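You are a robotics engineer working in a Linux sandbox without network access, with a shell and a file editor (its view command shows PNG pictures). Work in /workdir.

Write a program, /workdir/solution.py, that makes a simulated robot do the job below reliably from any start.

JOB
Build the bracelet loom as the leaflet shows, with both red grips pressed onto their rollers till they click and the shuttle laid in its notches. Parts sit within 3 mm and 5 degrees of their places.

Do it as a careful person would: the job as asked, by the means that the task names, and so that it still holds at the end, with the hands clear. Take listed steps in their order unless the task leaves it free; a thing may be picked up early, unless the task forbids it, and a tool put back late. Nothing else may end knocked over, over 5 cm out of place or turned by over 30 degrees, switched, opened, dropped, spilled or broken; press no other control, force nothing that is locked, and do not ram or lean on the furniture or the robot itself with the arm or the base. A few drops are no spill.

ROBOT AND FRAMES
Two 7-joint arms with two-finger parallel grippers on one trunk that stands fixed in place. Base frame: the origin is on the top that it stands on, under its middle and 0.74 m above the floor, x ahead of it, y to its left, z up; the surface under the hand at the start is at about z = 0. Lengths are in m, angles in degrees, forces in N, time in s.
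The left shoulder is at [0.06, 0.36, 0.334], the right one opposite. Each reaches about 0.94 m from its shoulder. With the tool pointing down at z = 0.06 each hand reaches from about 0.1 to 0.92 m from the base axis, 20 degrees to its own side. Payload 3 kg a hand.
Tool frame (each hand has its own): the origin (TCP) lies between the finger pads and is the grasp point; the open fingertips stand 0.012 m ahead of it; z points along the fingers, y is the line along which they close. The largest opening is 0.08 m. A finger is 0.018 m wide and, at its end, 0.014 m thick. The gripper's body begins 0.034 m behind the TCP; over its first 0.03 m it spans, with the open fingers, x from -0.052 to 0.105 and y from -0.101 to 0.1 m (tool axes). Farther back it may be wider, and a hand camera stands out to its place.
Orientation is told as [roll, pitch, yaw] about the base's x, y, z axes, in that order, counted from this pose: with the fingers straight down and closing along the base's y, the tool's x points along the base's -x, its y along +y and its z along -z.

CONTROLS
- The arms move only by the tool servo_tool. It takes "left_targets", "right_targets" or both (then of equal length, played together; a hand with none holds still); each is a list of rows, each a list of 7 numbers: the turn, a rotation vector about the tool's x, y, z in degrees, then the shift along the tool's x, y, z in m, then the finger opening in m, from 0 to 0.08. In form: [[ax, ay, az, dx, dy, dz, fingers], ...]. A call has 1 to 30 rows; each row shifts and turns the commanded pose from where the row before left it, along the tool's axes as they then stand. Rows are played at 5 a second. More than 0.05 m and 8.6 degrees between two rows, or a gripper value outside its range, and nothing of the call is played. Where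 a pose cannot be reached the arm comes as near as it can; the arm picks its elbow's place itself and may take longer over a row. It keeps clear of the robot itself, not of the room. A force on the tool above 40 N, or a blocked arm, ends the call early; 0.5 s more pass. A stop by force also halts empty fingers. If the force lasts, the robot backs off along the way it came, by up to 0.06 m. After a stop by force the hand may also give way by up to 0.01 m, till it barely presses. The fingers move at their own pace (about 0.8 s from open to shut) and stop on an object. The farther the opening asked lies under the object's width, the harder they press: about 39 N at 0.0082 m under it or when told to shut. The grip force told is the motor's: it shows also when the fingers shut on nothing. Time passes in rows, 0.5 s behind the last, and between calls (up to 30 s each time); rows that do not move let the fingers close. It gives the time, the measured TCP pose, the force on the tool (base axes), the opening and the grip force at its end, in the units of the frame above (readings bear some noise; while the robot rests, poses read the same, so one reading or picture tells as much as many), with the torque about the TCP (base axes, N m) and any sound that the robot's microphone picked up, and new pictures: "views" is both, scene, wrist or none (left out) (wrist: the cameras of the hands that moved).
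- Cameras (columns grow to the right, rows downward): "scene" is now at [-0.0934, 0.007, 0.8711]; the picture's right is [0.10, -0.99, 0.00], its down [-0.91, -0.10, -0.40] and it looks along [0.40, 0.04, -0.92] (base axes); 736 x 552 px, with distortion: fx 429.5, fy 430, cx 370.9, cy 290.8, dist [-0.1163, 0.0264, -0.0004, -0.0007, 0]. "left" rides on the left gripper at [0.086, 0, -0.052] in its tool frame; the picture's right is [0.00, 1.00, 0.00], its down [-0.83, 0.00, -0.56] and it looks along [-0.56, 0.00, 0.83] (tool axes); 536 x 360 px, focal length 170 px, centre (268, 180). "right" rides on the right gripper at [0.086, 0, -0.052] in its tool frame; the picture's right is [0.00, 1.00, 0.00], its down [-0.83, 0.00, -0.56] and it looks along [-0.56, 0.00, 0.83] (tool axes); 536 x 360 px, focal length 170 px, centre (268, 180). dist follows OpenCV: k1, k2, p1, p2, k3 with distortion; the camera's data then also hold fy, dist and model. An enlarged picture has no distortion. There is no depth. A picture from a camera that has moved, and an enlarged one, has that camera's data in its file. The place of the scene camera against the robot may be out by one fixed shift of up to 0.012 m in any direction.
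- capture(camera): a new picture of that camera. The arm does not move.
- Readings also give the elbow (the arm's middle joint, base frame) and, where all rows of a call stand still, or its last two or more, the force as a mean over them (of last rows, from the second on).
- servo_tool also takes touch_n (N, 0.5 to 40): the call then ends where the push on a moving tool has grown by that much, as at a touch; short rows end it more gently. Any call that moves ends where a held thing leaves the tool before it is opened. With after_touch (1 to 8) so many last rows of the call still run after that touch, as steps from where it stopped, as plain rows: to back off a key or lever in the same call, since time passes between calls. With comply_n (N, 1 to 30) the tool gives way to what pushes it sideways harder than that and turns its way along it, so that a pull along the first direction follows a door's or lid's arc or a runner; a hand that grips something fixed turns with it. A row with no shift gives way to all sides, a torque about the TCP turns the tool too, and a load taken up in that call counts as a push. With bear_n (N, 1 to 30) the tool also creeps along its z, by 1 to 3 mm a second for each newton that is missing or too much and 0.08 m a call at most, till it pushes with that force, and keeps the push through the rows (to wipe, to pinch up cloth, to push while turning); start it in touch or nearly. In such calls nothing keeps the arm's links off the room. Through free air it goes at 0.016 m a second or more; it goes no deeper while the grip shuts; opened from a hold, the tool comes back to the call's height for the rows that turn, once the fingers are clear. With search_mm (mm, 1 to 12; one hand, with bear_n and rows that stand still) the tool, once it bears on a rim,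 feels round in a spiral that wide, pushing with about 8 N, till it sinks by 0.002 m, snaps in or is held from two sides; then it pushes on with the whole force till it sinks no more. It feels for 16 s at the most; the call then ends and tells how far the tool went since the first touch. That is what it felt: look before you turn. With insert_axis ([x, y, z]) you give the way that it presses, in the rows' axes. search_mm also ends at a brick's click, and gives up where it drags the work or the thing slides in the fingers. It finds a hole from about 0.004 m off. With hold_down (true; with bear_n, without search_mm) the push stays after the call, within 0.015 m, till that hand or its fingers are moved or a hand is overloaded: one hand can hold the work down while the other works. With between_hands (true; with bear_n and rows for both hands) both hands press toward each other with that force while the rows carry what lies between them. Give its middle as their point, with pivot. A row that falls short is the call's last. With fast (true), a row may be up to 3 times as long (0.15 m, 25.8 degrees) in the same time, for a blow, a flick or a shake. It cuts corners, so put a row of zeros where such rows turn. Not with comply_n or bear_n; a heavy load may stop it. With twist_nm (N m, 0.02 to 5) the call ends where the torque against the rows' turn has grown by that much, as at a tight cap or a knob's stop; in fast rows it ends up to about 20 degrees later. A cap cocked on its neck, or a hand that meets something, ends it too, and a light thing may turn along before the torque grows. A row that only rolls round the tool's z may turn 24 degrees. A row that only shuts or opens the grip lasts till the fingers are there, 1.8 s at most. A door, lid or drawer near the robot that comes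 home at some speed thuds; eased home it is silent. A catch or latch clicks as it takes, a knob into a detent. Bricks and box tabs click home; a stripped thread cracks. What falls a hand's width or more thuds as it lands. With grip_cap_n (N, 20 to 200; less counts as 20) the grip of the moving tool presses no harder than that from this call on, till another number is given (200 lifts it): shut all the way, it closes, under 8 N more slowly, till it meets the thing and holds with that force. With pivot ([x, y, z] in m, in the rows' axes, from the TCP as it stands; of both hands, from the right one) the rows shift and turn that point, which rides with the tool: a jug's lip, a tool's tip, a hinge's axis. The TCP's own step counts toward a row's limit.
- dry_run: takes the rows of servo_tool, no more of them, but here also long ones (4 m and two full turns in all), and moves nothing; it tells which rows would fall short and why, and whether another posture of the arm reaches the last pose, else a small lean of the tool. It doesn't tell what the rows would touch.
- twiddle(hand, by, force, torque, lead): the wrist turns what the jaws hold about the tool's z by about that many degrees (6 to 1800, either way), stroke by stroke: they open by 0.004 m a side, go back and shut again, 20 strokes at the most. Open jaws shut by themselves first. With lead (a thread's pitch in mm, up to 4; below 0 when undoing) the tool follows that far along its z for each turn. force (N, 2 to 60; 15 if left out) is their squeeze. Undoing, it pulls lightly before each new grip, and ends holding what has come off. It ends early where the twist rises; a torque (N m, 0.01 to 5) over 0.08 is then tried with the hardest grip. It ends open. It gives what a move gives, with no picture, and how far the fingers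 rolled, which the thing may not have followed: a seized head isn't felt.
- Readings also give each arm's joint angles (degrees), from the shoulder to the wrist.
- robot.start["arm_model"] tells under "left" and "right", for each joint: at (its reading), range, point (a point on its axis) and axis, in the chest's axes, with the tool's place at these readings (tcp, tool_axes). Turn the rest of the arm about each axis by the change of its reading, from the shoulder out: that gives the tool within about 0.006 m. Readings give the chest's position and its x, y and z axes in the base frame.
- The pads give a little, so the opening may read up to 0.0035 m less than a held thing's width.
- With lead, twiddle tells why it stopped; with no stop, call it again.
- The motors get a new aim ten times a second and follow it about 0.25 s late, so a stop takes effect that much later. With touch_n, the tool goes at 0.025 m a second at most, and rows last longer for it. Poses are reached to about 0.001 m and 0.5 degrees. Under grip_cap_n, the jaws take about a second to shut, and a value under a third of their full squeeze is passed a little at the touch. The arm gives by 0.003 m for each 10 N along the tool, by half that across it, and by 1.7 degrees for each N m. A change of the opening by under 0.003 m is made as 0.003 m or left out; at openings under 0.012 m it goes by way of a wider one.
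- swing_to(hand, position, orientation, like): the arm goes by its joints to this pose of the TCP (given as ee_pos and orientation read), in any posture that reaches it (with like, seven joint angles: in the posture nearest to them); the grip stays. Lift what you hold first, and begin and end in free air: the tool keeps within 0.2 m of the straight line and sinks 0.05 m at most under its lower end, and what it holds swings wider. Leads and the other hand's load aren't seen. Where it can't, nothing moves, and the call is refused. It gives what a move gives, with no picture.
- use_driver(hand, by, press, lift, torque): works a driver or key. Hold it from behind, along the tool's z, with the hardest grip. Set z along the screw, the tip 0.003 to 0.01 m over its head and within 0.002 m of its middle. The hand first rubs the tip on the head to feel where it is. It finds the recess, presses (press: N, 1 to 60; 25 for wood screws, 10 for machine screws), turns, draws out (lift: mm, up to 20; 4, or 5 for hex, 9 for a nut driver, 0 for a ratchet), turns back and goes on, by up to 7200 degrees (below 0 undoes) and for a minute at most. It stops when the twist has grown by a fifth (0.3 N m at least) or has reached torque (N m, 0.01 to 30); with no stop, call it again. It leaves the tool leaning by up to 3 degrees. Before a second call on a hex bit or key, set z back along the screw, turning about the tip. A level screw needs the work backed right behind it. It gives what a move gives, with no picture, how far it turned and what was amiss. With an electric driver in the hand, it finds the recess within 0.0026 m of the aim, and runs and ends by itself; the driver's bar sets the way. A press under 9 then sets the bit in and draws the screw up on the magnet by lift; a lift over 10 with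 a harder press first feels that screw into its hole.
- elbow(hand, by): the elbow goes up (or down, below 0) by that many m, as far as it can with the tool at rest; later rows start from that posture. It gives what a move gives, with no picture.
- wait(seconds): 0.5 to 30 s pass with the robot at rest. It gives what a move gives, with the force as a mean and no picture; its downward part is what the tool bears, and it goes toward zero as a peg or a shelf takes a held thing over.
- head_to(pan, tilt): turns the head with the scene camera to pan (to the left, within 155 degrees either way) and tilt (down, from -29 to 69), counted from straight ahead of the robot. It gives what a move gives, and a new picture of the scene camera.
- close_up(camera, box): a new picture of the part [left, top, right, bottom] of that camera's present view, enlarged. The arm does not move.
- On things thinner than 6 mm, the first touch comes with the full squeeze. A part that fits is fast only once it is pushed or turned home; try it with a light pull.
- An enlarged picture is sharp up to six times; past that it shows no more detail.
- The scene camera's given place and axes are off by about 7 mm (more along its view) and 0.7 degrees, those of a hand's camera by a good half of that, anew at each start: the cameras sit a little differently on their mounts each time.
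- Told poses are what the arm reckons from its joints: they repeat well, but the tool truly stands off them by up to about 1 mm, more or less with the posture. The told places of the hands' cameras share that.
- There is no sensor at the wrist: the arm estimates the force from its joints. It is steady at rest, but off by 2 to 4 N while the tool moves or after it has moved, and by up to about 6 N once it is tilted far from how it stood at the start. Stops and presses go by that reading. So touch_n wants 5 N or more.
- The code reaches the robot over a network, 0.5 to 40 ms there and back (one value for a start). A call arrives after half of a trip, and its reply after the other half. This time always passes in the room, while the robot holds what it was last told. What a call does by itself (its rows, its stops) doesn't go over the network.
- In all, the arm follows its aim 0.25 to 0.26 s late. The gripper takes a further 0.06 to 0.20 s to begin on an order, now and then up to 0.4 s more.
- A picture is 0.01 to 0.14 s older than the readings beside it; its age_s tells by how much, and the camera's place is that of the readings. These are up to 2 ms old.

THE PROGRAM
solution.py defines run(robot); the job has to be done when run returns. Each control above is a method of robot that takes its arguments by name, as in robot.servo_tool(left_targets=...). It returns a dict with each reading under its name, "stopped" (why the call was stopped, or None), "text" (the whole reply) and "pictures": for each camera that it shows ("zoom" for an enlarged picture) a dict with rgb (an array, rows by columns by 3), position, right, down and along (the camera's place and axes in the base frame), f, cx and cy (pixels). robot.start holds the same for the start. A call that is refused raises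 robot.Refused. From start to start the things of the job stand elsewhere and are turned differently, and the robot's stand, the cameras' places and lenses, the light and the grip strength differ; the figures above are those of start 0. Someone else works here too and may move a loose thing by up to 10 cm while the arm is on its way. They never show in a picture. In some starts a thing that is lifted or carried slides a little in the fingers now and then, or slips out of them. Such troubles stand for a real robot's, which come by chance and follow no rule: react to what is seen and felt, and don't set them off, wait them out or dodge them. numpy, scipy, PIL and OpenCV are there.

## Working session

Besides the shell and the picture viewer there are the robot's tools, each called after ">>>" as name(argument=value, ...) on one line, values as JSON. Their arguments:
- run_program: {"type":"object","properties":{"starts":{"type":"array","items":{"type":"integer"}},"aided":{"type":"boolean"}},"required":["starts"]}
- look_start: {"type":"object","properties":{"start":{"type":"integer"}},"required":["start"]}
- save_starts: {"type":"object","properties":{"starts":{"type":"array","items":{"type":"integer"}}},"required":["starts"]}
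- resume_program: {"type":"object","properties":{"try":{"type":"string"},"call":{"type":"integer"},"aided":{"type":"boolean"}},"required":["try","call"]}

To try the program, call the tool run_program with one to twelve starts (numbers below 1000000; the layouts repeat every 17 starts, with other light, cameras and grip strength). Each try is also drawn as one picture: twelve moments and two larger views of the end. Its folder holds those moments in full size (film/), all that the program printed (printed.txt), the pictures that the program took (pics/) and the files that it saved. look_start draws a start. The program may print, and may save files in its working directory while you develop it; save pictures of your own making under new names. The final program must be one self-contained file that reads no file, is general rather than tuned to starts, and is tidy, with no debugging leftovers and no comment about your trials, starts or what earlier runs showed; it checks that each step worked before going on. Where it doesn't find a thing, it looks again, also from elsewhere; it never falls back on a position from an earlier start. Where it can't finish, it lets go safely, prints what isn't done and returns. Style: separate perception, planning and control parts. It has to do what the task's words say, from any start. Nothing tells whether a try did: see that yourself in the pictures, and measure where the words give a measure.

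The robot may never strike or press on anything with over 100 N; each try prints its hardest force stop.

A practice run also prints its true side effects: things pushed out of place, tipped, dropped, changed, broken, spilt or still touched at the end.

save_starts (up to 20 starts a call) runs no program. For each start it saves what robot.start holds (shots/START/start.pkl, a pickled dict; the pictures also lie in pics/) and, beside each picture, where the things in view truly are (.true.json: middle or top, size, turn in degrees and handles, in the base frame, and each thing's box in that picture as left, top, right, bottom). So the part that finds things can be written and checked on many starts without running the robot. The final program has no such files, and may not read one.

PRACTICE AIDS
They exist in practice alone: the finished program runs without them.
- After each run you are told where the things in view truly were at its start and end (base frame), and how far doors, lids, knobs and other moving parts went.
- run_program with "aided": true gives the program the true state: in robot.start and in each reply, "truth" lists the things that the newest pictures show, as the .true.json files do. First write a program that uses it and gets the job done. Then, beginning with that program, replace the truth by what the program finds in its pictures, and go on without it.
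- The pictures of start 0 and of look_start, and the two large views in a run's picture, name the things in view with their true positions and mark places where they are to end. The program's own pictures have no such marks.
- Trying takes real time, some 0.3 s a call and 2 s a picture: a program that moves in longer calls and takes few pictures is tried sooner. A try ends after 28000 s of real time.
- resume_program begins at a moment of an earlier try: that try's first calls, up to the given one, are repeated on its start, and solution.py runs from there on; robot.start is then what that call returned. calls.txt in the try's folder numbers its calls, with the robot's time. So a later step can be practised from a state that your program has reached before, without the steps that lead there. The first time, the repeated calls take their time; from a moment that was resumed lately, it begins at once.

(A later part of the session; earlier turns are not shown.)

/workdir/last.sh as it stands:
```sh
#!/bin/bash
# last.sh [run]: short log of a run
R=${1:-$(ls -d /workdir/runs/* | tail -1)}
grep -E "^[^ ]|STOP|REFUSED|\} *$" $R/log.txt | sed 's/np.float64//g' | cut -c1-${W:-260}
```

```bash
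            gone = {hand: (rig.tool(hand) - starts[hand])[:3, 3] for hand in HANDS}
            closed = np.mean([gone[hand] @ directions[hand] for hand in HANDS])
            stopped = rig.nudge({hand: stride * direction + 0.5 * (closed * direction - gone[hand])
                                 for hand, direction in directions.items()})
            force, stride = -np.mean([rig.force(hand) @ directions[hand] for hand in HANDS]), MM
            log("squeeze", round(closed * 1000, 1), round(force, 1), [(gone[h] @ self.world.base.local[:3, :3] * 1000).round(1).tolist() for h in HANDS])
            if rig.clicks > clicks or stopped or force > FIRMEST:
                break
        rig.nudge({hand: (aims[hand] - rig.aims[hand])[:3, 3] + closed * direction
                   for hand, direction in directions.items()}, 5)
        rig.nudge({hand: (aims[hand] - rig.aims[hand])[:3, 3] for hand in HANDS}, 3)
        return rig.clicks > clicks

    def slide_loom(self, side, route, end):
        """Takes the loom by a side and slides it over the table to a pose."""
        rig, world, hold = self.rig, self.world, route.first
        hand, held_at = hold.hand, side.local @ hold.grasp.pose
        with self._working_at({hand: hold.station}):
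            rig.fingers(hand, hold.station.opening)
            self.arms.send(hand, hold.station.hover_joints)
            rig.rest()
            self.eyes.measure_loom([hand])
            rig.glide(hand, moved(world.base.local @ held_at, 0.04 * UP))
            self._close_on(hand, world.base.local @ held_at, hold.grasp.width)
            start, before = levelled(world.base.local), rig.tool(hand)
            steps = [moved(between(start, end, share) @ inverse(start) @ rig.aims[hand], MM * UP)
                     for share in np.linspace(0, 1, 25)]
            stopped = rig.play(hand, *steps, touch_n=3 * TOUCH)
            rig.play(hand, moved(rig.aims[hand], -4 * MM * UP), stride=MM, touch_n=TOUCH)
            world.base.local = levelled(rig.tool(hand) @ inverse(before) @ start)
            self._release(hand, route.place.opening)
            if stopped:
                raise Snag("the loom does not slide")
''')
sub('p3','''@dataclass
class Handover:''','''def plan_let_go(room, radius):
    """A posture high over a free spot of the table, or None."""
    spots = free_spots(room.things, radius) or free_spots(room.things, radius / 2)
    choices = (room.free_posture(shift(*spot[:2], radius + 0.08) @ yaw @ FINGERS_DOWN)
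               for spot in spots for yaw in turns("z", 4))
    return min((joints for joints in choices if joints is not None), key=discomfort, default=None)


@dataclass
class Handover:''')
sub('p0','import functools','import contextlib\nimport functools')
sub('p5','''        self.site = None
''','''        self.site, self.slides = None, 0
''','''        self.eyes.measure_hold(hand)
        holds = [Hold(hand, world.grasp(hand), None, 0)]
''','''        holds = [Hold(hand, world.grasp(hand), None, 0)] if self.eyes.measure_hold(hand) else []
''','''        if not route:
            raise Setback(f"there is nowhere to put the {kind.name}")
        log("deliver", kind.name, hand, round(route.cost, 1), "lean", round(lean(route.place.tool)) if route.place else None, "stage" * (route.stage is not None))
        if route.handover:''','''        log("deliver", kind.name, hand, route and (round(float(route.cost), 1), "lean", round(lean(route.place.tool)) if route.place else None, "stage" * (route.stage is not None)))
        if not route:
            self.hands.let_go(hand)
        elif route.handover:''',
'''        if options:
            route, side = min(options, key=lambda option: option[0].cost)
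            self.hands.slide_loom(side, route, end)
        self.site.end = world.base.local
''','''        self.slides += 1
        if options:
            route, side = min(options, key=lambda option: option[0].cost)
            self.hands.slide_loom(side, route, end)
''','''        plan = next(plan_squeezes(self.arms.rooms(), apply(grip.pose(), SQUEEZED_ENDS)), None)
''','''        seat = self.world.base.local @ grip.seat.pose
        plan = next(plan_squeezes(self.arms.rooms(), grip.pose(), seat), None)
''','''    def due_seats(self):
        seats = self.world.open_seats()
        return [seat for seat in seats if seat.kind is seats[0].kind]

''','')
block('p5','    def advance(','def run(','''    def check_all(self):
        """Looks the finished loom over from several sides."""
        world = self.world
        views = self.eyes.views_of(padded(BASE.shape, moved(world.base.local, 0.04 * UP), 0.04), (0, 0))
        self.arms.park()
        for part in world.seated():
            self.eyes.inspect(part, views)

    def advance(self):
        """Does the next thing that is due; returns False when nothing is left."""
        world = self.world
        if not world.base:
            self.arms.park()
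            self.eyes.calibrate()
            self.eyes.anchor_scene_camera()
        self.eyes.survey()
        if not self.site or not world.seated() and separation(world.base.local, self.site.start)[0] > 0.01:
            self.choose_site()
        checkpoint(self)
        holders = [hand for hand in HANDS if world.held(hand)]
        waiting = [part for part in world.seated() if part.awaits_click()]
        seats = world.due_seats()
        off_site = SLIDE / 3 < separation(world.base.local, self.site.end)[0] < 1.3 * SLIDE
        if holders:
            self.deliver(holders[0], seats)
        elif waiting:
            self.press_home(waiting[0])
        elif not seats:
            self.check_all()
            return False
        elif seats[0].kind is ROLLER and off_site and self.slides < 3:
            self.slide_loom()
        else:
            self.fit_next(seats)
        return True

    def recover(self):
        """Gets the hands clear after a setback."""
        rig, world = self.rig, self.world
        rig.rest()
        for hand in HANDS:
            if self.hands.is_empty(hand):
                if world.held(hand):
                    world.forget(world.held(hand))
            elif not world.held(hand) and rig.finger_aims[hand] == 0:
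                rig.fingers(hand, min(WIDEST, rig.opening(hand) + 0.012))
            self.arms.rise(hand, 0.16, touch_n=2 * TOUCH)

    def build(self):
        for hand in HANDS:
            self.arms.rise(hand, 0.36)
        setbacks = 0
        for _ in range(60):
            try:
                if not self.advance():
                    return
            except Setback as setback:
                print(f"Setback: {setback}"[:90])
                log("SETBACK", setback)
                setbacks += 1
                if setbacks > 5:
                    break
                self.recover()
        print("Not done:", ", ".join(seat.name for seat in self.world.open_seats()))


''')
sub('zdebug',"    with open('views.pkl','ab') as f: _pk.dump((self.id,p,camera,mount.local,cast,vars(state)),f)\n",
"""    with open('views.pkl','ab') as f: _pk.dump((self.id,p,camera,mount.local,cast,vars(state)),f)
    b=_B[0]
    with open('worlds.pkl','ab') as f: _pk.dump((self.id,snapshot(b) if b.world.base else None,getattr(b.rig,'truth',None)),f)
""","def checkpoint(b):","def snapshot(b):","site=vars(b.site),","site=b.site and vars(b.site),snags=w.snags,",
"    _pk.dump(d,open(f'ck{_N[0]}.pkl','wb'));","    return d\ndef checkpoint(b):\n    _pk.dump(snapshot(b),open(f'ck{_N[0]}.pkl','wb'));",
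"b.site=Site(**d['site']);","b.site=d['site'] and Site(**d['site']); w.snags=d.get('snags',[]);",
"    _init0(self,robot)\n","    _B[:]=[self]; _init0(self,robot)\n","_N=[0,0]\n","_N=[0,0]; _B=[]\n")
E
./mk.sh dev/zdebug.py; python -m pyflakes solution.py 2>/dev/null | head; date
```

```text
2519 solution.py
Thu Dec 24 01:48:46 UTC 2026
```

>>> run_program(starts=[14], aided=true)

```text
start 14: the program ran to its end; ended at 517 s after 350 calls; force stops 0; side effects: none; picture: runs/024_start14/film.png
truly, at the start (base frame, m): loom base middle [0.293, 0.056, 0.011], turned -89.0 degrees; loom side middle [0.275, 0.373, 0.04], turned -62.0 degrees; warp roller middle [0.317, -0.324, 0.013], turned -76.0 degrees; warp comb middle [0.265, -0.189, 0.022], turned -95.0 degrees; loom side middle [0.332, 0.403, 0.04], turned -62.0 degrees; warp roller middle [0.425, -0.384, 0.013], turned -93.0 degrees; warp comb middle [0.315, -0.194, 0.022], turned -95.0 degrees; heddle middle [0.37, -0.199, 0.042], turned -95.0 degrees; shuttle middle [0.098, 0.115, 0.009], turned -54.0 degrees; roller grip middle [0.404, -0.093, 0.011], turned 97.0 degrees; roller grip middle [0.21, -0.282, 0.011], turned -46.0 degrees; leaflet middle [0.554, 0.065, 0.133], turned -94.0 degrees; parts rest middle [0.318, -0.194, 0.009], turned -95.0 degrees; parts rest middle [0.303, 0.388, 0.014], turned -62.0 degrees
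truly, at the end (base frame, m): loom base middle [0.293, 0.056, 0.011], turned -89.0 degrees; loom side middle [0.338, 0.056, 0.044], turned 91.0 degrees; warp roller middle [0.302, -0.05, 0.057], turned 91.0 degrees; warp comb middle [0.265, -0.189, 0.022], turned -95.0 degrees; loom side middle [0.248, 0.054, 0.044], turned 91.0 degrees; warp roller middle [0.299, 0.16, 0.057], turned 91.0 degrees; warp comb middle [0.315, -0.194, 0.022], turned -95.0 degrees; heddle middle [0.37, -0.199, 0.042], turned -95.0 degrees; shuttle middle [0.098, 0.115, 0.009], turned -54.0 degrees; roller grip middle [0.404, -0.093, 0.011], turned 97.0 degrees; roller grip middle [0.356, 0.161, 0.057], turned 91.0 degrees; parts rest middle [0.304, 0.388, 0.014], turned -62.0 degrees
Setback: no grip can be taken
Setback: no grip can be taken
Setback: no grip can be taken
Setback: no grip can be taken
Setback: no grip can be taken
Setback: no grip can be taken
Not done: left grip, left comb, right comb, heddle, shuttle
```

```bash
cd /workdir; W=190 ./last.sh | grep -v "^squeeze\|^found\|^confirm\|^felt\|touch *$" | sed -n '1,/SETBACK/p' | tr -s ' ' | awk '/===== .* grip/{g=1} g||!/^track|^loom/' | head -120
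```

```text
cal [0.914 0.969 0.972 0.875 0.976 0.979 0.894] [292.79 55.61 -0. -0.01 -0.01 91.21] {'scene': array([-1.66, 9.65, 6.71, -0.36, -0.12, 0.04]), 'right': array([-7.39, -4.84, -2.58, 
anchored [-1.44 6.99 6.57 -0.5 -0.13 0.17] 0.9135503185754926
scene loom [0.94] [-0.1 0.01 0.09 -0.1 0.01 -0.02]
sites [((16.8), array([0., 0., 0., 0., 0., 0.])), ((17.3), array([0., 0., 0., 0., 0., 0.]))]
CHECKPOINT 63 cpu 54
===== front side right 2.0 lean 0
deliver side right (0.6, 'lean', 0, '')
INSPECT front side ['right', 'left'] 0.9 [ 1.1 -1.04 0.29 -1.25 0.33 0.06]
scene loom [0.93] [ 0.37 0.39 0.11 -0.04 -0.03 -0.27]
INSPECT front side ['scene'] 0.97 [-0.43 0.02 -0.44 -0.43 -0.03 -0. ]
CHECKPOINT 106 cpu 60
===== back side right 3.3 lean 15
deliver side right (0.6, 'lean', 15, '')
INSPECT back side ['right', 'left'] 0.97 [-0.04 0.33 -0.08 0.44 -0.03 -0.15]
scene loom [0.94] [-0.91 0.34 -0.37 0.01 0.01 -0.24]
INSPECT back side ['scene'] 0.98 [-0.08 -0.28 0.11 -0.2 0.02 -0.02]
INSPECT front side ['scene'] 0.97 [-0.24 -0.05 -0.26 -0.36 0.03 0.05]
CHECKPOINT 148 cpu 67
===== right roller right 0.3 lean 0
deliver roller right (0.3, 'lean', 0, '')
INSPECT right roller ['right', 'left'] 0.86 [ -0.74 -0.92 -0.43 -23.85 -0.1 0.24]
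scene loom [0.92] [-0.1 0.95 -0.69 -0.04 -0.05 -0.21]
INSPECT back side ['scene'] 0.97 [-0.34 -0.22 0.14 -0.18 -0. 0.02]
INSPECT front side ['scene'] 0.96 [-0.11 0.12 0.16 -0.34 0.07 -0.03]
INSPECT right roller ['scene'] 0.87 [-1.01 -0.57 0.15 10.15 -0.15 0. ]
CHECKPOINT 188 cpu 75
===== left roller left 0.7 lean 0
deliver roller left (0.2, 'lean', 0, '')
INSPECT left roller ['left', 'right'] 0.87 [ 0.25 -0.42 -0.07 2.19 -0.01 -0.21]
scene loom [0.91] [ 0.07 -0.51 -0.57 0. -0.05 -0.05]
INSPECT back side ['scene'] 0.97 [-0.21 -0.34 0.01 -0.19 -0.02 0.04]
INSPECT front side ['scene'] 0.97 [-0.15 0.1 0.1 -0.38 0.09 -0.02]
INSPECT right roller ['scene'] 0.86 [-1.03 -0.5 0.13 10.67 -0.09 -0.04]
INSPECT left roller ['scene'] 0.88 [-0.33 -0.73 0.09 -1.99 -0.25 -0.09]
CHECKPOINT 229 cpu 82
===== right grip left 12.9 lean 35
track grip (0.85, array([ 0.24, -0.37, 0.01, 0.01, -0.05, -0.02])) (0.84, array([ 0.3 , -0.36, -0.08, 0. , -0.44, -0.03])) (0.84, array([ 0.3 , -0.36, -0.08, 0. , -0.45, -0.03]))
deliver grip left (10.0, 'lean', 55, 'stage')
track grip (0.89, array([ 0.43, -0.42, -0.02, 0.02, -0.04, -0.03]))
put [-0.56 0. -0.43 -0.02 0.06 -0.14]
scene loom [0.91] [-0.05 0.06 0.08 0. -0. -0.01]
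track side (0.97, array([-0.17, -0.44, -0.06, -0.27, -0.07, 0.08]))
INSPECT back side ['scene'] 0.97 [-0.17 -0.44 -0.06 -0.27 -0.07 0.08]
track side (0.97, array([-0.16, 0.09, 0.04, -0.34, 0.09, -0.02]))
INSPECT front side ['scene'] 0.97 [-0.16 0.09 0.04 -0.34 0.09 -0.02]
track roller (0.85, array([-1.06, -0.52, 0.15, 10.4 , -0.12, -0.04]))
INSPECT right roller ['scene'] 0.85 [-1.06 -0.52 0.15 10.4 -0.12 -0.04]
track roller (0.88, array([-0.35, -0.73, 0.08, -1.83, -0.18, -0.13]))
INSPECT left roller ['scene'] 0.88 [-0.35 -0.73 0.08 -1.83 -0.18 -0.13]
CHECKPOINT 258 cpu 107
===== right grip left 1.1 lean 0
track grip (0.7, array([ 0.46, -0.57, -0.34, -0.02, -0.06, -0.01])) (0.69, array([ 1.02, -0.53, -0.94, -0.03, -1.86, -0. ])) (0.69, array([ 1.03, -0.53, -0.94, -0.03, -1.87, -0. ]))
deliver grip left (0.0, 'lean', 0, '')
loom 0.87 base [-0.66 -0.1 -0.48 -0.03 -0.02 0.12] play [-0.27 0.25 -0.68 0.12 0.03 0.05]
track grip (0.81, array([ 0.18, -0.62, 0.02, -0. , -0.04, -0. ])) (0.81, array([ 0.21, -0.63, -0.02, -0.01, -0.29, -0. ])) (0.81, array([ 0.21, -0.63, -0.02, -0.01, -0.28, -0. ]))
loom 0.82 base [-0.57 0.2 -0.34 -0.02 -0.02 0.03] play [-0.37 0.25 -1.17 0.16 0.02 0.04]
track grip (0.76, array([ 0.08, -0.57, 0.14, -0. , -0.03, 0.03])) (0.76, array([ 0.05, -0.56, 0.16, -0.01, 0.17, 0.04])) (0.75, array([-0.08, -0.51, 0.29, -0.02, 0.92, 0.02]))
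loom 0.8 base [ 0.23 0.05 -0.46 -0.01 -0.02 -0.02] play [-0.11 0.17 -1.11 0.14 0.01 0.03]
track grip (0.75, array([ 0.27, -0.63, 0.05, -0.01, 0.01, 0. ])) (0.76, array([ 0.23, -0.62, 0.27, -0.01, 1.84, -0.01])) (0.76, array([ 0.19, -0.62, 0.31, -0.01, 2.1 , 0. ]))
loom 0.94 base [ 0.07 -0. -0.21 -0.02 -0.05 0.05] play [-0.96 0.54 -0.43 0.21 0.17 0.24]
slipped [ 0.113 -1.814 -0.457]
loom 0.77 base [ 0.31 -0.13 -0.15 -0.04 -0. -0.02] play [-0.87 0.53 -0.3 0.1 0.2 0.34]
track grip (0.64, array([-0.98, -0.21, 0.35, -2.5 , -0.04, 0.01])) (0.65, array([-0.91, -0.19, 0.32, -1.82, -7.45, -1.34])) (0.56, array([ -0.06, 1.3 , 2.7 , -6.89, -29.37, 21.06]))
INSPECT right grip ['left', 'right'] 0.64 [-0.98 -0.21 0.35 -2.5 -0.04 0.01]
scene loom [0.91] [ 0.66 0.2 -0.15 -0.01 -0.08 -0.11]
track side (0.96, array([-0.26, -0.19, -0.17, -0.17, -0.03, 0.22]))
INSPECT back side ['scene'] 0.96 [-0.26 -0.19 -0.17 -0.17 -0.03 0.22]
track side (0.96, array([-0.3 , -0.13, -0.16, -0.29, 0.02, -0.09]))
INSPECT front side ['scene'] 0.96 [-0.3 -0.13 -0.16 -0.29 0.02 -0.09]
track roller (0.83, array([-2.17, -0.31, 0.15, 10.05, -0.26, 0.17])) (0.84, array([-1.02, 0.01, -2.19, 7.67, -1.13, 0.06])) (0.83, array([-2.1 , -0.23, 0.07, 11.44, -0.58, 0.19]))
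INSPECT right roller ['scene'] 0.83 [-2.17 -0.31 0.15 10.05 -0.26 0.17]
track roller (0.88, array([-0.32, -0.74, 0.07, -2. , -0.17, -0.19]))
INSPECT left roller ['scene'] 0.88 [-0.32 -0.74 0.07 -2. -0.17 -0.19]
track grip (0.64, array([-0.14, 0. , 0.04, 0.78, -0.01, -0.12])) (0.73, array([ 1.63, 0.48, 2.91, 0.89, -5.44, -0.19])) (0.71, array([ 0.36, -0.01, 0.53, -0.56, -6. , -0.44]))
INSPECT right grip ['scene'] 0.64 [-1.12 0. 0.04 0.78 -0.01 -0.12]
CHECKPOINT 302 cpu 119
===== squeeze right grip 1.3
loom 0.89 base [-0.24 0.05 -0.29 -0.04 -0.08 0.1 ] play [-0.42 -0.08 0.26 0.13 -0.01 0.04]
loom 0.89 base [ 0.42 -0.2 0.4 -0.04 -0.02 0.06] play [ 1.8 0.29 -0.02 0.09 -0.37 -0.14]
 #327 t481.4 servo_tool left 3 [0.3798, 0.1612, 0.0636] [-0.2, 29.3, 1.0] F [15.0, -0.2, -0.7] M [-0.04, 0.19, -0.17] g 0.0 {'heard': 'snap'}
scene loom [0.9] [-0.2 0.22 -0.57 -0.03 -0.07 -0.22]
track side (0.97, array([-0.35, -0.09, -0.17, -0.2 , -0.02, 0.29]))
INSPECT back side ['scene'] 0.97 [-0.35 -0.09 -0.17 -0.2 -0.02 0.29]
track side (0.96, array([-0.33, -0.27, 0.01, -0.37, 0.04, -0.19]))
INSPECT front side ['scene'] 0.96 [-0.33 -0.27 0.01 -0.37 0.04 -0.19]
track roller (0.85, array([ 0.16, -0.06, 0.03, 11.45, -0.05, -0.13])) (0.86, array([ 0.74, -0.01, -1.2 , 8.27, -0.34, -0.19]))
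INSPECT right roller ['scene'] 0.85 [ 0.16 -0.06 0.03 11.45 -0.05 -0.13]
track roller (0.86, array([-0.34, -0.93, 0.06, -2.43, -0.14, -0.08]))
INSPECT left roller ['scene'] 0.86 [-0.34 -0.93 0.06 -2.43 -0.14 -0.08]
track grip (0.74, array([ 0.12, 0.2 , 0.02, 1.32, 0.09, -0.08])) (0.75, array([ 1.54, 0.44, 2.24, 0.38, -1.68, -1.51])) (0.68, array([ 0.51, -0.31, -0.18, -1.85, -6.57, -2.81]))
INSPECT right grip ['scene'] 0.74 [ 0.12 0.2 0.02 1.32 0.09 -0.08]
CHECKPOINT 335 cpu 124
SETBACK no grip can be taken
```

```bash
cd /workdir; ls; ls dev; wc -l dev/p*.py dev/zdebug.py; cat mk.sh last.sh; cat dev/p0_geometry.py
```

```text
dev
emb.py
last.sh
mk.sh
mont.py
old
pics
runs
sheet.sh
shots
solution.py
start0
ck.py
common.py
e1.py
e10.py
e11.py
e2.py
e3.py
e4.py
e5.py
e6.py
e7.py
e8.py
e9.py
lib0.py
offline.py
p0_geometry.py
p1_models.py
p1b_robot.py
p2_perception.py
p2b_world.py
p3_planning.py
p4_control.py
p5_job.py
sub.py
t_bias.py
t_bias2.py
t_bias3.py
t_cal.py
t_cal2.py
t_cal3.py
t_col2.py
t_colour.py
t_guard.py
t_id.py
t_leaf.py
t_map.py
t_plan.py
t_rect.py
t_scene.py
t_search.py
t_walk.py
zdebug.py
   171 dev/p0_geometry.py
   195 dev/p1_models.py
    98 dev/p1b_robot.py
   407 dev/p2_perception.py
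   167 dev/p2b_world.py
   591 dev/p3_planning.py
   646 dev/p4_control.py
   173 dev/p5_job.py
    71 dev/zdebug.py
  2519 total
#!/bin/bash
# mk.sh [extra files]: dev build
cd /workdir; cat $(python -c "import glob;print(' '.join(sorted(glob.glob('dev/p[0-9]*.py'))))") "$@" > solution.py; python -c "import ast;ast.parse(open('solution.py').read())"; wc -l solution.py
#!/bin/bash
# last.sh [run]: short log of a run
R=${1:-$(ls -d /workdir/runs/* | tail -1)}
grep -E "^[^ ]|STOP|REFUSED|\} *$" $R/log.txt | sed 's/np.float64//g' | cut -c1-${W:-260}
"""Builds the bracelet loom with two arms.

The file has six parts: geometry, the models of the kit and the robot, perception, planning,
control, and the job itself. Lengths are in metres, angles in degrees unless a name says
otherwise, and poses are 4 x 4 matrices.
"""
import contextlib
import functools
import itertools
from dataclasses import dataclass, field, replace

import cv2
import numpy as np
from scipy.ndimage import gaussian_filter1d
from scipy.sparse.csgraph import dijkstra
from scipy.spatial import ConvexHull
from scipy.spatial.distance import cdist
from scipy.spatial.transform import Rotation

# ======================================================================================
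# Geometry
# ======================================================================================

MM = 0.001
UP = np.array([0.0, 0.0, 1.0])


def shift(x=0.0, y=0.0, z=0.0):
    pose = np.eye(4)
    pose[:3, 3] = x, y, z
    return pose


def turn(axis, degrees):
    i, j = {"x": (1, 2), "y": (2, 0), "z": (0, 1)}[axis]
    cos, sin = np.cos(np.radians(degrees)), np.sin(np.radians(degrees))
    pose = np.eye(4)
    pose[i, i], pose[i, j], pose[j, i], pose[j, j] = cos, -sin, sin, cos
    return pose


def make_pose(rotation, position):
    pose = np.eye(4)
    pose[:3, :3], pose[:3, 3] = rotation, position
    return pose


def inverse(pose):
    return make_pose(pose[:3, :3].T, -pose[:3, :3].T @ pose[:3, 3])


def apply(pose, points):
    return np.asarray(points) @ pose[:3, :3].T + pose[:3, 3]


def moved(pose, offset):
    """The pose shifted by an offset that is given in the outer frame."""
    return make_pose(pose[:3, :3], pose[:3, 3] + offset)


def from_twist(twist):
    return make_pose(Rotation.from_rotvec(twist[3:]).as_matrix(), twist[:3])


def to_twist(pose):
    """Shift and rotation vector (radians) of a pose."""
    return np.r_[pose[:3, 3], Rotation.from_matrix(pose[:3, :3]).as_rotvec()]


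def separation(a, b):
    """Distance and angle between two poses."""
    twist = to_twist(inverse(a) @ b)
    return np.linalg.norm(twist[:3]), np.degrees(np.linalg.norm(twist[3:]))


def between(a, b, share):
    return a @ from_twist(to_twist(inverse(a) @ b) * share)


def unit(vectors):
    return vectors / np.maximum(np.linalg.norm(vectors, axis=-1, keepdims=True), 1e-12)


def dot(a, b):
    return np.sum(a * b, axis=-1)


def heading(vector):
    return np.degrees(np.arctan2(vector[1], vector[0]))


def box(xs, ys, zs):
    """Corners of a box whose spans are given in millimetres."""
    return np.array(list(itertools.product(xs, ys, zs))) * MM


def plate(outline, thickness):
    """Corners of a convex outline in x and z, extruded along y; in millimetres."""
    return np.array([(x, y, z) for x, z in outline for y in (-thickness / 2, thickness / 2)]) * MM


def lathe(rings, corners, phase=0.0):
    """Corners of a convex solid round the x axis from (x, radius) rings; in millimetres."""
    angles = (np.arange(corners) + phase) * 2 * np.pi / corners
    return np.array([(x, r * np.cos(a), r * np.sin(a)) for x, r in rings for a in angles]) * MM


class Shape:
    """A solid made of convex pieces, each a pair of corners and colour name."""

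    SPACING = 1.5 * MM

    def __init__(self, pieces, bevel=0.0):
        self.pieces = [corners for corners, _ in pieces]
        self.colours = [colour for _, colour in pieces]
        self.bevel = bevel
        self.corners = np.vstack(self.pieces)
        self.low, self.high = self.corners.min(axis=0), self.corners.max(axis=0)
        self.middle = (self.low + self.high) / 2
        self.radius = np.linalg.norm(self.corners, axis=1).max()
        self.planes = [self._planes_of(corners) for corners in self.pieces]
        self._sample_edges()

    @staticmethod
    def _planes_of(corners):
        planes = ConvexHull(corners).equations
        return planes[np.unique(planes.round(5) + 0.0, axis=0, return_index=True)[1]]

    def _sample_edges(self):
        """Points along the outer edges, with the direction and the two face normals at each."""
        rows = []
        for index, (corners, planes) in enumerate(zip(self.pieces, self.planes)):
            on_face = np.abs(corners @ planes[:, :3].T + planes[:, 3]) < 1e-7
            for i, j in itertools.combinations(range(len(planes)), 2):
                ends = corners[on_face[:, i] & on_face[:, j]]
                if len(ends) < 2:
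                    continue
                along = unit(np.cross(planes[i, :3], planes[j, :3]))
                start, length = ends[np.argmin(ends @ along)], np.ptp(ends @ along)
                count = max(1, round(length / self.SPACING))
                for k in range(count):
                    point = start + along * length * (k + 0.5) / count
                    rows.append([*point, *along, *planes[i, :3], *planes[j, :3], index])
        rows = np.array(rows)
        point, along, first, second = (rows[:, k:k + 3] for k in (0, 3, 6, 9))
        outer = np.ones(len(rows), bool)
        for normal, onward in ((first, np.cross(along, first)), (second, np.cross(second, along))):
            outer &= self.distance(point + 0.2 * MM * onward - 0.005 * MM * normal) > 0
        self.edge_points, self.edge_directions = point[outer], along[outer]
        self.edge_normals = first[outer], second[outer]
        self.edge_colours = np.array(self.colours)[rows[outer, 12].astype(int)]
        probes = np.vstack([self.corners, self.edge_points])
        self.probes = probes[np.unique((probes / (4 * MM)).round(), axis=0, return_index=True)[1]]

    def distance(self, points):
        """A lower bound of the distance from each point to the solid; negative inside."""
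        return np.min([(points @ p[:, :3].T + p[:, 3]).max(axis=-1) for p in self.planes], axis=0)

    def hides(self, eye, points):
        """Tells for each point whether the solid lies between it and the eye."""
        rays = points - eye
        hidden = np.zeros(len(points), bool)
        near = np.flatnonzero(np.linalg.norm(np.cross(unit(rays), eye), axis=1) < self.radius)
        for planes in self.planes if len(near) else ():
            slope = rays[near] @ planes[:, :3].T
            slope[np.abs(slope) < 1e-12] = 1e-12
            crossing = -(planes[:, :3] @ eye + planes[:, 3] + 0.05 * MM) / slope
            enters = np.where(slope < 0, crossing, 0).max(axis=1).clip(min=0)
            leaves = np.where(slope > 0, crossing, 1).min(axis=1).clip(max=1)
            hidden[near] |= enters < leaves
        return hidden
```

```bash
cd /workdir; cat dev/p1_models.py dev/p1b_robot.py
```

```text
# ======================================================================================
# Models: the kit, the loom that the leaflet shows, and the robot
# ======================================================================================

BASE_TOP = 22
SIDE_Y = 45
SIDE_TOP = 56
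TENON_X, TENON_DEPTH = 80, 12
AXLE_RADIUS, AXLE_TIP, AXLE_TAIL = 5, 68, -53
# The cuts in a side's upper edge, in millimetres: middle, width and height of the floor.
ROLLER_CUTS = ((-105, 11, 30), (105, 11, 30))
COMB_CUTS = ((-65, 7, 44), (65, 7, 44))
HEDDLE_CUT = (-18, 9, 38)
SHUTTLE_CUT = (25, 25.5, 49)


def base_shape():
    inner, outer, half = SIDE_Y - 6.1, SIDE_Y + 6.1, 15.1
    heights = (9, BASE_TOP)
    pieces = [box((-140, 140), (-66, 66), (0, 9))]
    pieces += [box((-140, 140), ys, heights) for ys in ((-66, -outer), (-inner, inner), (outer, 66))]
    pieces += [box(xs, ys, heights) for ys in ((-outer, -inner), (inner, outer)) for xs in (
        (-140, -TENON_X - half), (half - TENON_X, TENON_X - half), (TENON_X + half, 140))]
    shape = Shape([(piece, "brown") for piece in pieces])
    on_outside = (np.abs(shape.edge_points[:, :2]) > shape.high[:2] - MM).any(axis=1)
    shape.bevel = 2.3 * MM * on_outside
    return shape


def side_shape():
    cuts = sorted([*ROLLER_CUTS, *COMB_CUTS, HEDDLE_CUT, SHUTTLE_CUT])
    walls = [-130, *(x + sign * width / 2 for x, width, _ in cuts for sign in (-1, 1)), 130]
    pieces = [box((-130, 130), (-6, 6), (0, 30))]
    pieces += [box((x - width / 2, x + width / 2), (-6, 6), (30, floor))
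               for x, width, floor in cuts if floor > 30]
    for left, right in zip(walls[::2], walls[1::2]):
        a, b = (4 if abs(wall) == 130 else 1.3 for wall in (left, right))
        pieces.append(plate([(left, 30), (right, 30), (left, SIDE_TOP - a), (left + a, SIDE_TOP),
                             (right - b, SIDE_TOP), (right, SIDE_TOP - b)], 12))
    for x in (-TENON_X, TENON_X):
        pieces.append(plate([(x + sign * half, z) for sign in (-1, 1)
                             for half, z in ((15, 0), (15, -9), (13.5, -TENON_DEPTH))], 12))
    return Shape([(piece, "wood") for piece in pieces], bevel=0.5 * MM)


def roller_shape():
    drum = lathe([(-38, 12), (-36, 14), (36, 14), (38, 12)], 8, phase=0.5)
    long_end = lathe([(38, AXLE_RADIUS), (AXLE_TIP - 2, AXLE_RADIUS), (AXLE_TIP, 3.6)], 16)
    short_end = lathe([(AXLE_TAIL, AXLE_RADIUS), (-38, AXLE_RADIUS)], 16)
    return Shape([(drum, "wood"), (long_end, "steel"), (short_end, "steel")])


def grip_shape():
    """The bore opens toward +x; the origin lies in the middle of the ribbed ring."""
    core = lathe([(-14, 12), (-11, 15), (7, 15)], 24)
    rib = np.vstack([box((-7, 7), (-3.4, 3.4), (14.5,)), box((-7, 7), (-0.8, 0.8), (16.7,))])
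    ribs = [apply(turn("x", angle), rib) for angle in range(0, 360, 30)]
    bore_rim = lathe([(7, AXLE_RADIUS), (7.1, AXLE_RADIUS)], 16)
    return Shape([(piece, "red") for piece in [core, *ribs]] + [(bore_rim, "any")])


def comb_shape():
    pieces = [box((-62, 62), (-3, 3), (8, 28)), box((-35, 35), (-3, 3), (28, 32)),
              plate([(s * x, z) for s in (-1, 1) for x, z in ((38.4, 8), (38.4, 1.5), (37, 0))], 6)]
    hook = ((51.6, 8), (51.6, 3), (54.5, 0), (58.5, 0), (62, 3.5), (62, 8))
    pieces += [plate([(sign * x, z) for x, z in hook], 6) for sign in (-1, 1)]
    return Shape([(piece, "teal") for piece in pieces], bevel=0.3 * MM)


def heddle_shape():
    pieces = [box((-37, 37), (-4, 4), (0, 72)), box((-60, -37), (-4, 4), (30, 52)),
              box((37, 60), (-4, 4), (30, 52))]
    return Shape([(piece, "white") for piece in pieces], bevel=0.5 * MM)


def shuttle_shape():
    prong = ((31, 0), (65, 0), (75, 7), (75, 12), (31, 12))
    pieces = [(np.array([(sx * x, sy * y, z) for x, y in prong for z in (-2.5, 2.5)]) * MM, "wood")
              for sx in (-1, 1) for sy in (-1, 1)]
    yarn = lathe([(-31, 12.5), (31, 12.5)], 16) * (1, 1, 8.6 / 12.5)
    return Shape(pieces + [(yarn, "pink")])


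def leaflet_shape():
    """A leaning board with a white margin; the origin is the middle of its foot."""
    margin = [box((-210, 210), (0, 2), zs) for zs in ((0, 8), (289, 297))]
    margin += [box(xs, (0, 2), (8, 289)) for xs in ((-210, -202), (202, 210))]
    pieces = [(piece, "white") for piece in margin] + [(box((-202, 202), (0, 2), (8, 289)), "any")]
    return Shape([(apply(turn("x", -27), piece), colour) for piece, colour in pieces])


@dataclass
class Pinch:
    """A way to hold a part: the tool's pose on it, the width there and how much it is disliked."""
    pose: np.ndarray
    width: float
    cost: float


def pinches(xs, zs, width, roll=0, y=0):
    """Pinches on a grid in millimetres; the first x and the first z are the best."""
    return [Pinch(shift(x * MM, y * MM, z * MM) @ turn("x", roll), width * MM,
                  abs(x) / 25 + abs(z - zs[0]) / 8) for x in xs for z in zs]


def edge_pinches(xs, z, width, thickness):
    """Pinches from edge to edge, for a plate that lies on either face."""
    return [pinch for sign in (-1, 1)
            for pinch in pinches(xs, (z,), width, roll=90, y=sign * (15 - thickness / 2))]


@dataclass(eq=False)
class Kind:
    """A kind of part, with the turns that leave it alike, its ways to lie and to be held."""
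    name: str
    shape: Shape
    colour: str
    twins: list
    lies: list
    pinches: list = field(default_factory=list)
    rest: Shape = None
    tilts: tuple = (0, 15, 30, 45, 60, 75)
    stand_backs: tuple = (0,)


def turns(axis, count):
    return [turn(axis, 360 * k / count) for k in range(count)]


def lying(height, axis="x", degrees=0):
    return shift(z=height * MM) @ turn(axis, degrees)


LEAFLET = Kind("leaflet", leaflet_shape(), "white", turns("z", 1), [lying(0)])
BASE = Kind("base", base_shape(), "brown", turns("z", 2), [lying(0)])
SIDE = Kind("side", side_shape(), "wood", turns("z", 1),
            [lying(18), lying(6, "x", 90), lying(6, "x", -90)],
            pinches((0, -42, 49), (36, 46), 12) + edge_pinches((0, -42, 49), 28, 56, 12),
            rest=Shape([(box((-107, 107), (-23, 23), (-18, -12)), "any"),
                        (box((-107, 107), (-13, 13), (-12, 10)), "any")]))
ROLLER = Kind("roller", roller_shape(), "wood", turns("x", 8), [lying(13)],
              pinches((0, -14, 14, -27, 27), (2.5,), 26))
GRIP = Kind("grip", grip_shape(), "red", turns("x", 12),
            [lying(16.4), lying(7, "y", 90), lying(14, "y", -90)],
            pinches((-10, -7, -3, 3), (0,), 33), tilts=(0, 15, 35, 45, 55, 75), stand_backs=(0, 6))
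COMB = Kind("comb", comb_shape(), "teal", turns("z", 2), [lying(6), lying(3, "x", 90)],
            pinches((0, -24, 24), (28, 33, 37), 6) + edge_pinches((0, -24, 24), 16, 32, 6),
            rest=Shape([(box((-35, 35), (-25, 25), (-6, 0)), "any"),
                        (box((-35, 35), (-9, 9), (0, 12)), "any")]))
HEDDLE = Kind("heddle", heddle_shape(), "white", turns("z", 2), [lying(6), lying(4, "x", 90)],
              pinches((0, -24, 24), (66,), 8) + edge_pinches((-50, 50), 41, 22, 8), rest=COMB.rest)
SHUTTLE = Kind("shuttle", shuttle_shape(), "pink",
               [a @ b for a in turns("z", 2) for b in turns("x", 2)], [lying(8.6)],
               pinches((0, -20, 20, -45, 45, -62, 62), (7, 10), 25))
KIT = ((SHUTTLE, 1), (SIDE, 2), (ROLLER, 2), (GRIP, 2), (COMB, 2), (HEDDLE, 1))
UNSURVEYED = Shape([(box((0, 700), (-800, 800), (0, 80)), "any")])


@dataclass(eq=False)
class Seat:
    """A part's place in the loom's frame, and the stroke over which it slides in."""
    name: str
    kind: Kind
    pose: np.ndarray
    depth: float
    direction: tuple = (0, 0, -1)

    def way_in(self, loom):
        return loom[:3, :3] @ self.direction

    def entry(self, loom):
        """The level shift from the seat to where the part is brought down."""
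        return tuple(-(self.depth + 0.012) * self.way_in(loom) * (1, 1, 0))


def across(cut, height):
    """A pose across the loom, over a cut's floor; x points to the loom's front, which is -y."""
    x, _, floor = cut
    return shift(x * MM, 0, (BASE_TOP + floor + height) * MM) @ turn("z", -90)


ENDS = ("left", "right")
GRIP_ON_ROLLER = shift(x=60.5 * MM) @ turn("z", 180)
SEATS = [
    *(Seat(f"{name} side", SIDE, shift(0, y * MM, BASE_TOP * MM), TENON_DEPTH * MM)
      for name, y in (("back", SIDE_Y), ("front", -SIDE_Y))),
    *(Seat(f"{end} roller", ROLLER, across(cut, AXLE_RADIUS), 34 * MM)
      for end, cut in zip(ENDS, ROLLER_CUTS)),
    *(Seat(f"{end} grip", GRIP, across(cut, AXLE_RADIUS) @ GRIP_ON_ROLLER, 15 * MM, (0, 1, 0))
      for end, cut in zip(ENDS, ROLLER_CUTS)),
    *(Seat(f"{end} comb", COMB, across(cut, -8), 20 * MM) for end, cut in zip(ENDS, COMB_CUTS)),
    Seat("heddle", HEDDLE, across(HEDDLE_CUT, -30), 48 * MM),
    Seat("shuttle", SHUTTLE, across(SHUTTLE_CUT, 2.5), 7 * MM)]


HANDS = ("left", "right")
OTHER = {"left": "right", "right": "left"}
FINGERS_DOWN = turn("y", 180)
WIDEST = 0.08
SHOULDERS = {"left": np.array([0.06, 0.36, 0.334]), "right": np.array([0.06, -0.36, 0.334])}
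JOINT_SIGNS = {"left": np.array([-1, 1, -1, 1, -1, 1, -1]), "right": np.ones(7)}
JOINT_LOW = np.array([-164, -99, -164, 6, -164, -10, -209])
JOINT_HIGH = np.array([164, 99, 164, 174, 164, 179, 119])
UPPER_ARM = np.array([0.0825, 0, 0.316])
FOREARM = np.array([-0.0825, 0, 0.384])
WRIST = np.array([-0.088, 0, 0.207])
HAND_CAMERA = shift(0.086, 0, -0.052) @ turn("y", -34.3) @ turn("z", 90)

FINGER = Shape([(piece, "any") for piece in (
    box((-9, 9), (0, 14), (-8, 12)),
    np.vstack([box((-9, 9), (7, 15), (-8,)), box((-10.5, 10.5), (13, 26), (-24,))]),
    box((-10.5, 10.5), (12, 26), (-38, -24)))])
PALM = Shape([(piece, "any") for piece in (
    np.vstack([box((-17, 17), (-96, 96), (-37.5,)), box((-22, 22), (-103, 103), (-44, -85)),
               box((-32, 32), (-30, 30), (-55, -100))]),
    box((-52, -28), (-18, 18), (-82, -46)))])
CAMERA_BODY = Shape([(apply(HAND_CAMERA, box((-15, 15), (-11, 12), (-25, 0))), "any"),
                     (plate([(30, -100), (30, -88), (90, -62), (90, -76)], 12), "any")])
TRUNK = Shape([(box((-100, 20), (-55, 55), (0, 70)), "any"),
               (box((-120, 65), (-30, 30), (70, 125)), "any"),
               (box((-100, 10), (-25, 25), (125, 900)), "any")])
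# Balls that fill the arm's links: the joint that carries one, its place there and its radius.
ARM_BALLS = (
    (-1, (-0.04, 0, -0.28), 0.12), (-1, (0, 0, -0.2), 0.08), (-1, (0, 0, -0.14), 0.07),
    (-1, (0, 0, -0.07), 0.08), (1, (0, 0.065, 0), 0.07), (1, (0, -0.065, 0), 0.07),
    (1, (0, 0, 0.08), 0.08), (1, (0, 0, 0.16), 0.065), (2, (0.02, 0, 0.24), 0.07),
    (3, (0, 0.05, 0), 0.065), (3, (0, -0.05, 0), 0.065), (3, (-0.07, 0, 0.08), 0.065),
    (4, (0, 0, -0.22), 0.06), (4, (0, 0, -0.14), 0.065), (4, (0, 0, -0.07), 0.065),
    (4, (0, 0.06, 0), 0.06), (4, (0, -0.06, 0), 0.06), (5, (0, 0, 0), 0.055),
    (5, (-0.088, 0, -0.04), 0.055), (5, (-0.088, 0, 0.02), 0.05), (5, (-0.088, 0, 0.07), 0.05),
    (6, (0, 0.065, -0.115), 0.035), (6, (0, -0.065, -0.115), 0.035))
BALL_RADII = np.array([radius for _, _, radius in ARM_BALLS])
STAND_BALLS, ELBOW_BALLS, WRIST_BALLS = slice(0, 8), slice(8, None), slice(15, None)


def joint_frames(hand, joints):
    """The frame behind each joint; the last one is the tool's."""
    angles = JOINT_SIGNS[hand] * joints
    links = (SHOULDERS[hand], (0, 0, 0), (0, 0, 0), UPPER_ARM, FOREARM, (0, 0, 0), WRIST)
    frames, pose = [], np.eye(4)
    for link, axis, angle in zip(links, "zyzyzyz", angles):
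        pose = pose @ shift(*link) @ turn(axis, angle)
        frames.append(pose)
    return frames


def arm_balls(hand, frames):
    carriers = frames + [shift(*SHOULDERS[hand])]
    return np.array([apply(carriers[joint], place) for joint, place, _ in ARM_BALLS])


def finger_solids(tool, opening):
    return [(FINGER, tool @ turn("z", side) @ shift(y=opening / 2)) for side in (0, 180)]


def postures(hand, tool):
    """Joint angles that put the tool at a pose, for each value of the last joint on a grid."""
    def about(axis, radians):
        return Rotation.from_rotvec(np.outer(radians, np.eye(3)[axis])).as_matrix()

    signs = JOINT_SIGNS[hand]
    q7 = np.radians(np.tile(np.arange(JOINT_LOW[6], JOINT_HIGH[6], 2.0), 2)) * signs[6]
    wrist_axes = tool[:3, :3] @ about(2, -q7)
    shoulder = (SHOULDERS[hand] - tool[:3, 3]) @ wrist_axes + WRIST
    upper, fore = np.linalg.norm(UPPER_ARM), np.linalg.norm(FOREARM)
    bend = (dot(shoulder, shoulder) - upper ** 2 - fore ** 2) / (2 * upper * fore)
    q4 = np.arccos(bend.clip(-1, 1)) + np.arcsin(UPPER_ARM[0] / upper) - np.arcsin(FOREARM[0] / fore)
    from_forearm = -about(1, -q4) @ UPPER_ARM - FOREARM
    sin5 = -shoulder[:, 1] / from_forearm[:, 0]
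    q5 = np.arcsin(sin5.clip(-1, 1))
    q5[len(q5) // 2:] = np.pi - q5[len(q5) // 2:]
    q6 = (np.arctan2(from_forearm[:, 0] * np.cos(q5), from_forearm[:, 2])
          - np.arctan2(shoulder[:, 0], shoulder[:, 2]))
    axes = wrist_axes @ about(1, -q6) @ about(2, -q5) @ about(1, -q4)
    found = []
    for side in (1, -1):
        q1 = np.arctan2(side * axes[:, 1, 2], side * axes[:, 0, 2])
        q2 = side * np.arccos(axes[:, 2, 2].clip(-1, 1))
        q3 = np.arctan2(side * axes[:, 2, 1], -side * axes[:, 2, 0])
        joints = np.degrees(np.stack([q1, q2, q3, q4, q5, q6, q7], axis=1)) * signs
        joints = (joints - JOINT_LOW) % 360 + JOINT_LOW
        found.append(joints[(abs(bend) < 1) & (abs(sin5) < 1) & (joints < JOINT_HIGH).all(axis=1)])
    return np.vstack(found)


@dataclass
class RobotState:
    """Joint angles, tool pose and finger opening of each hand."""
    joints: dict
    tools: dict
    openings: dict
```

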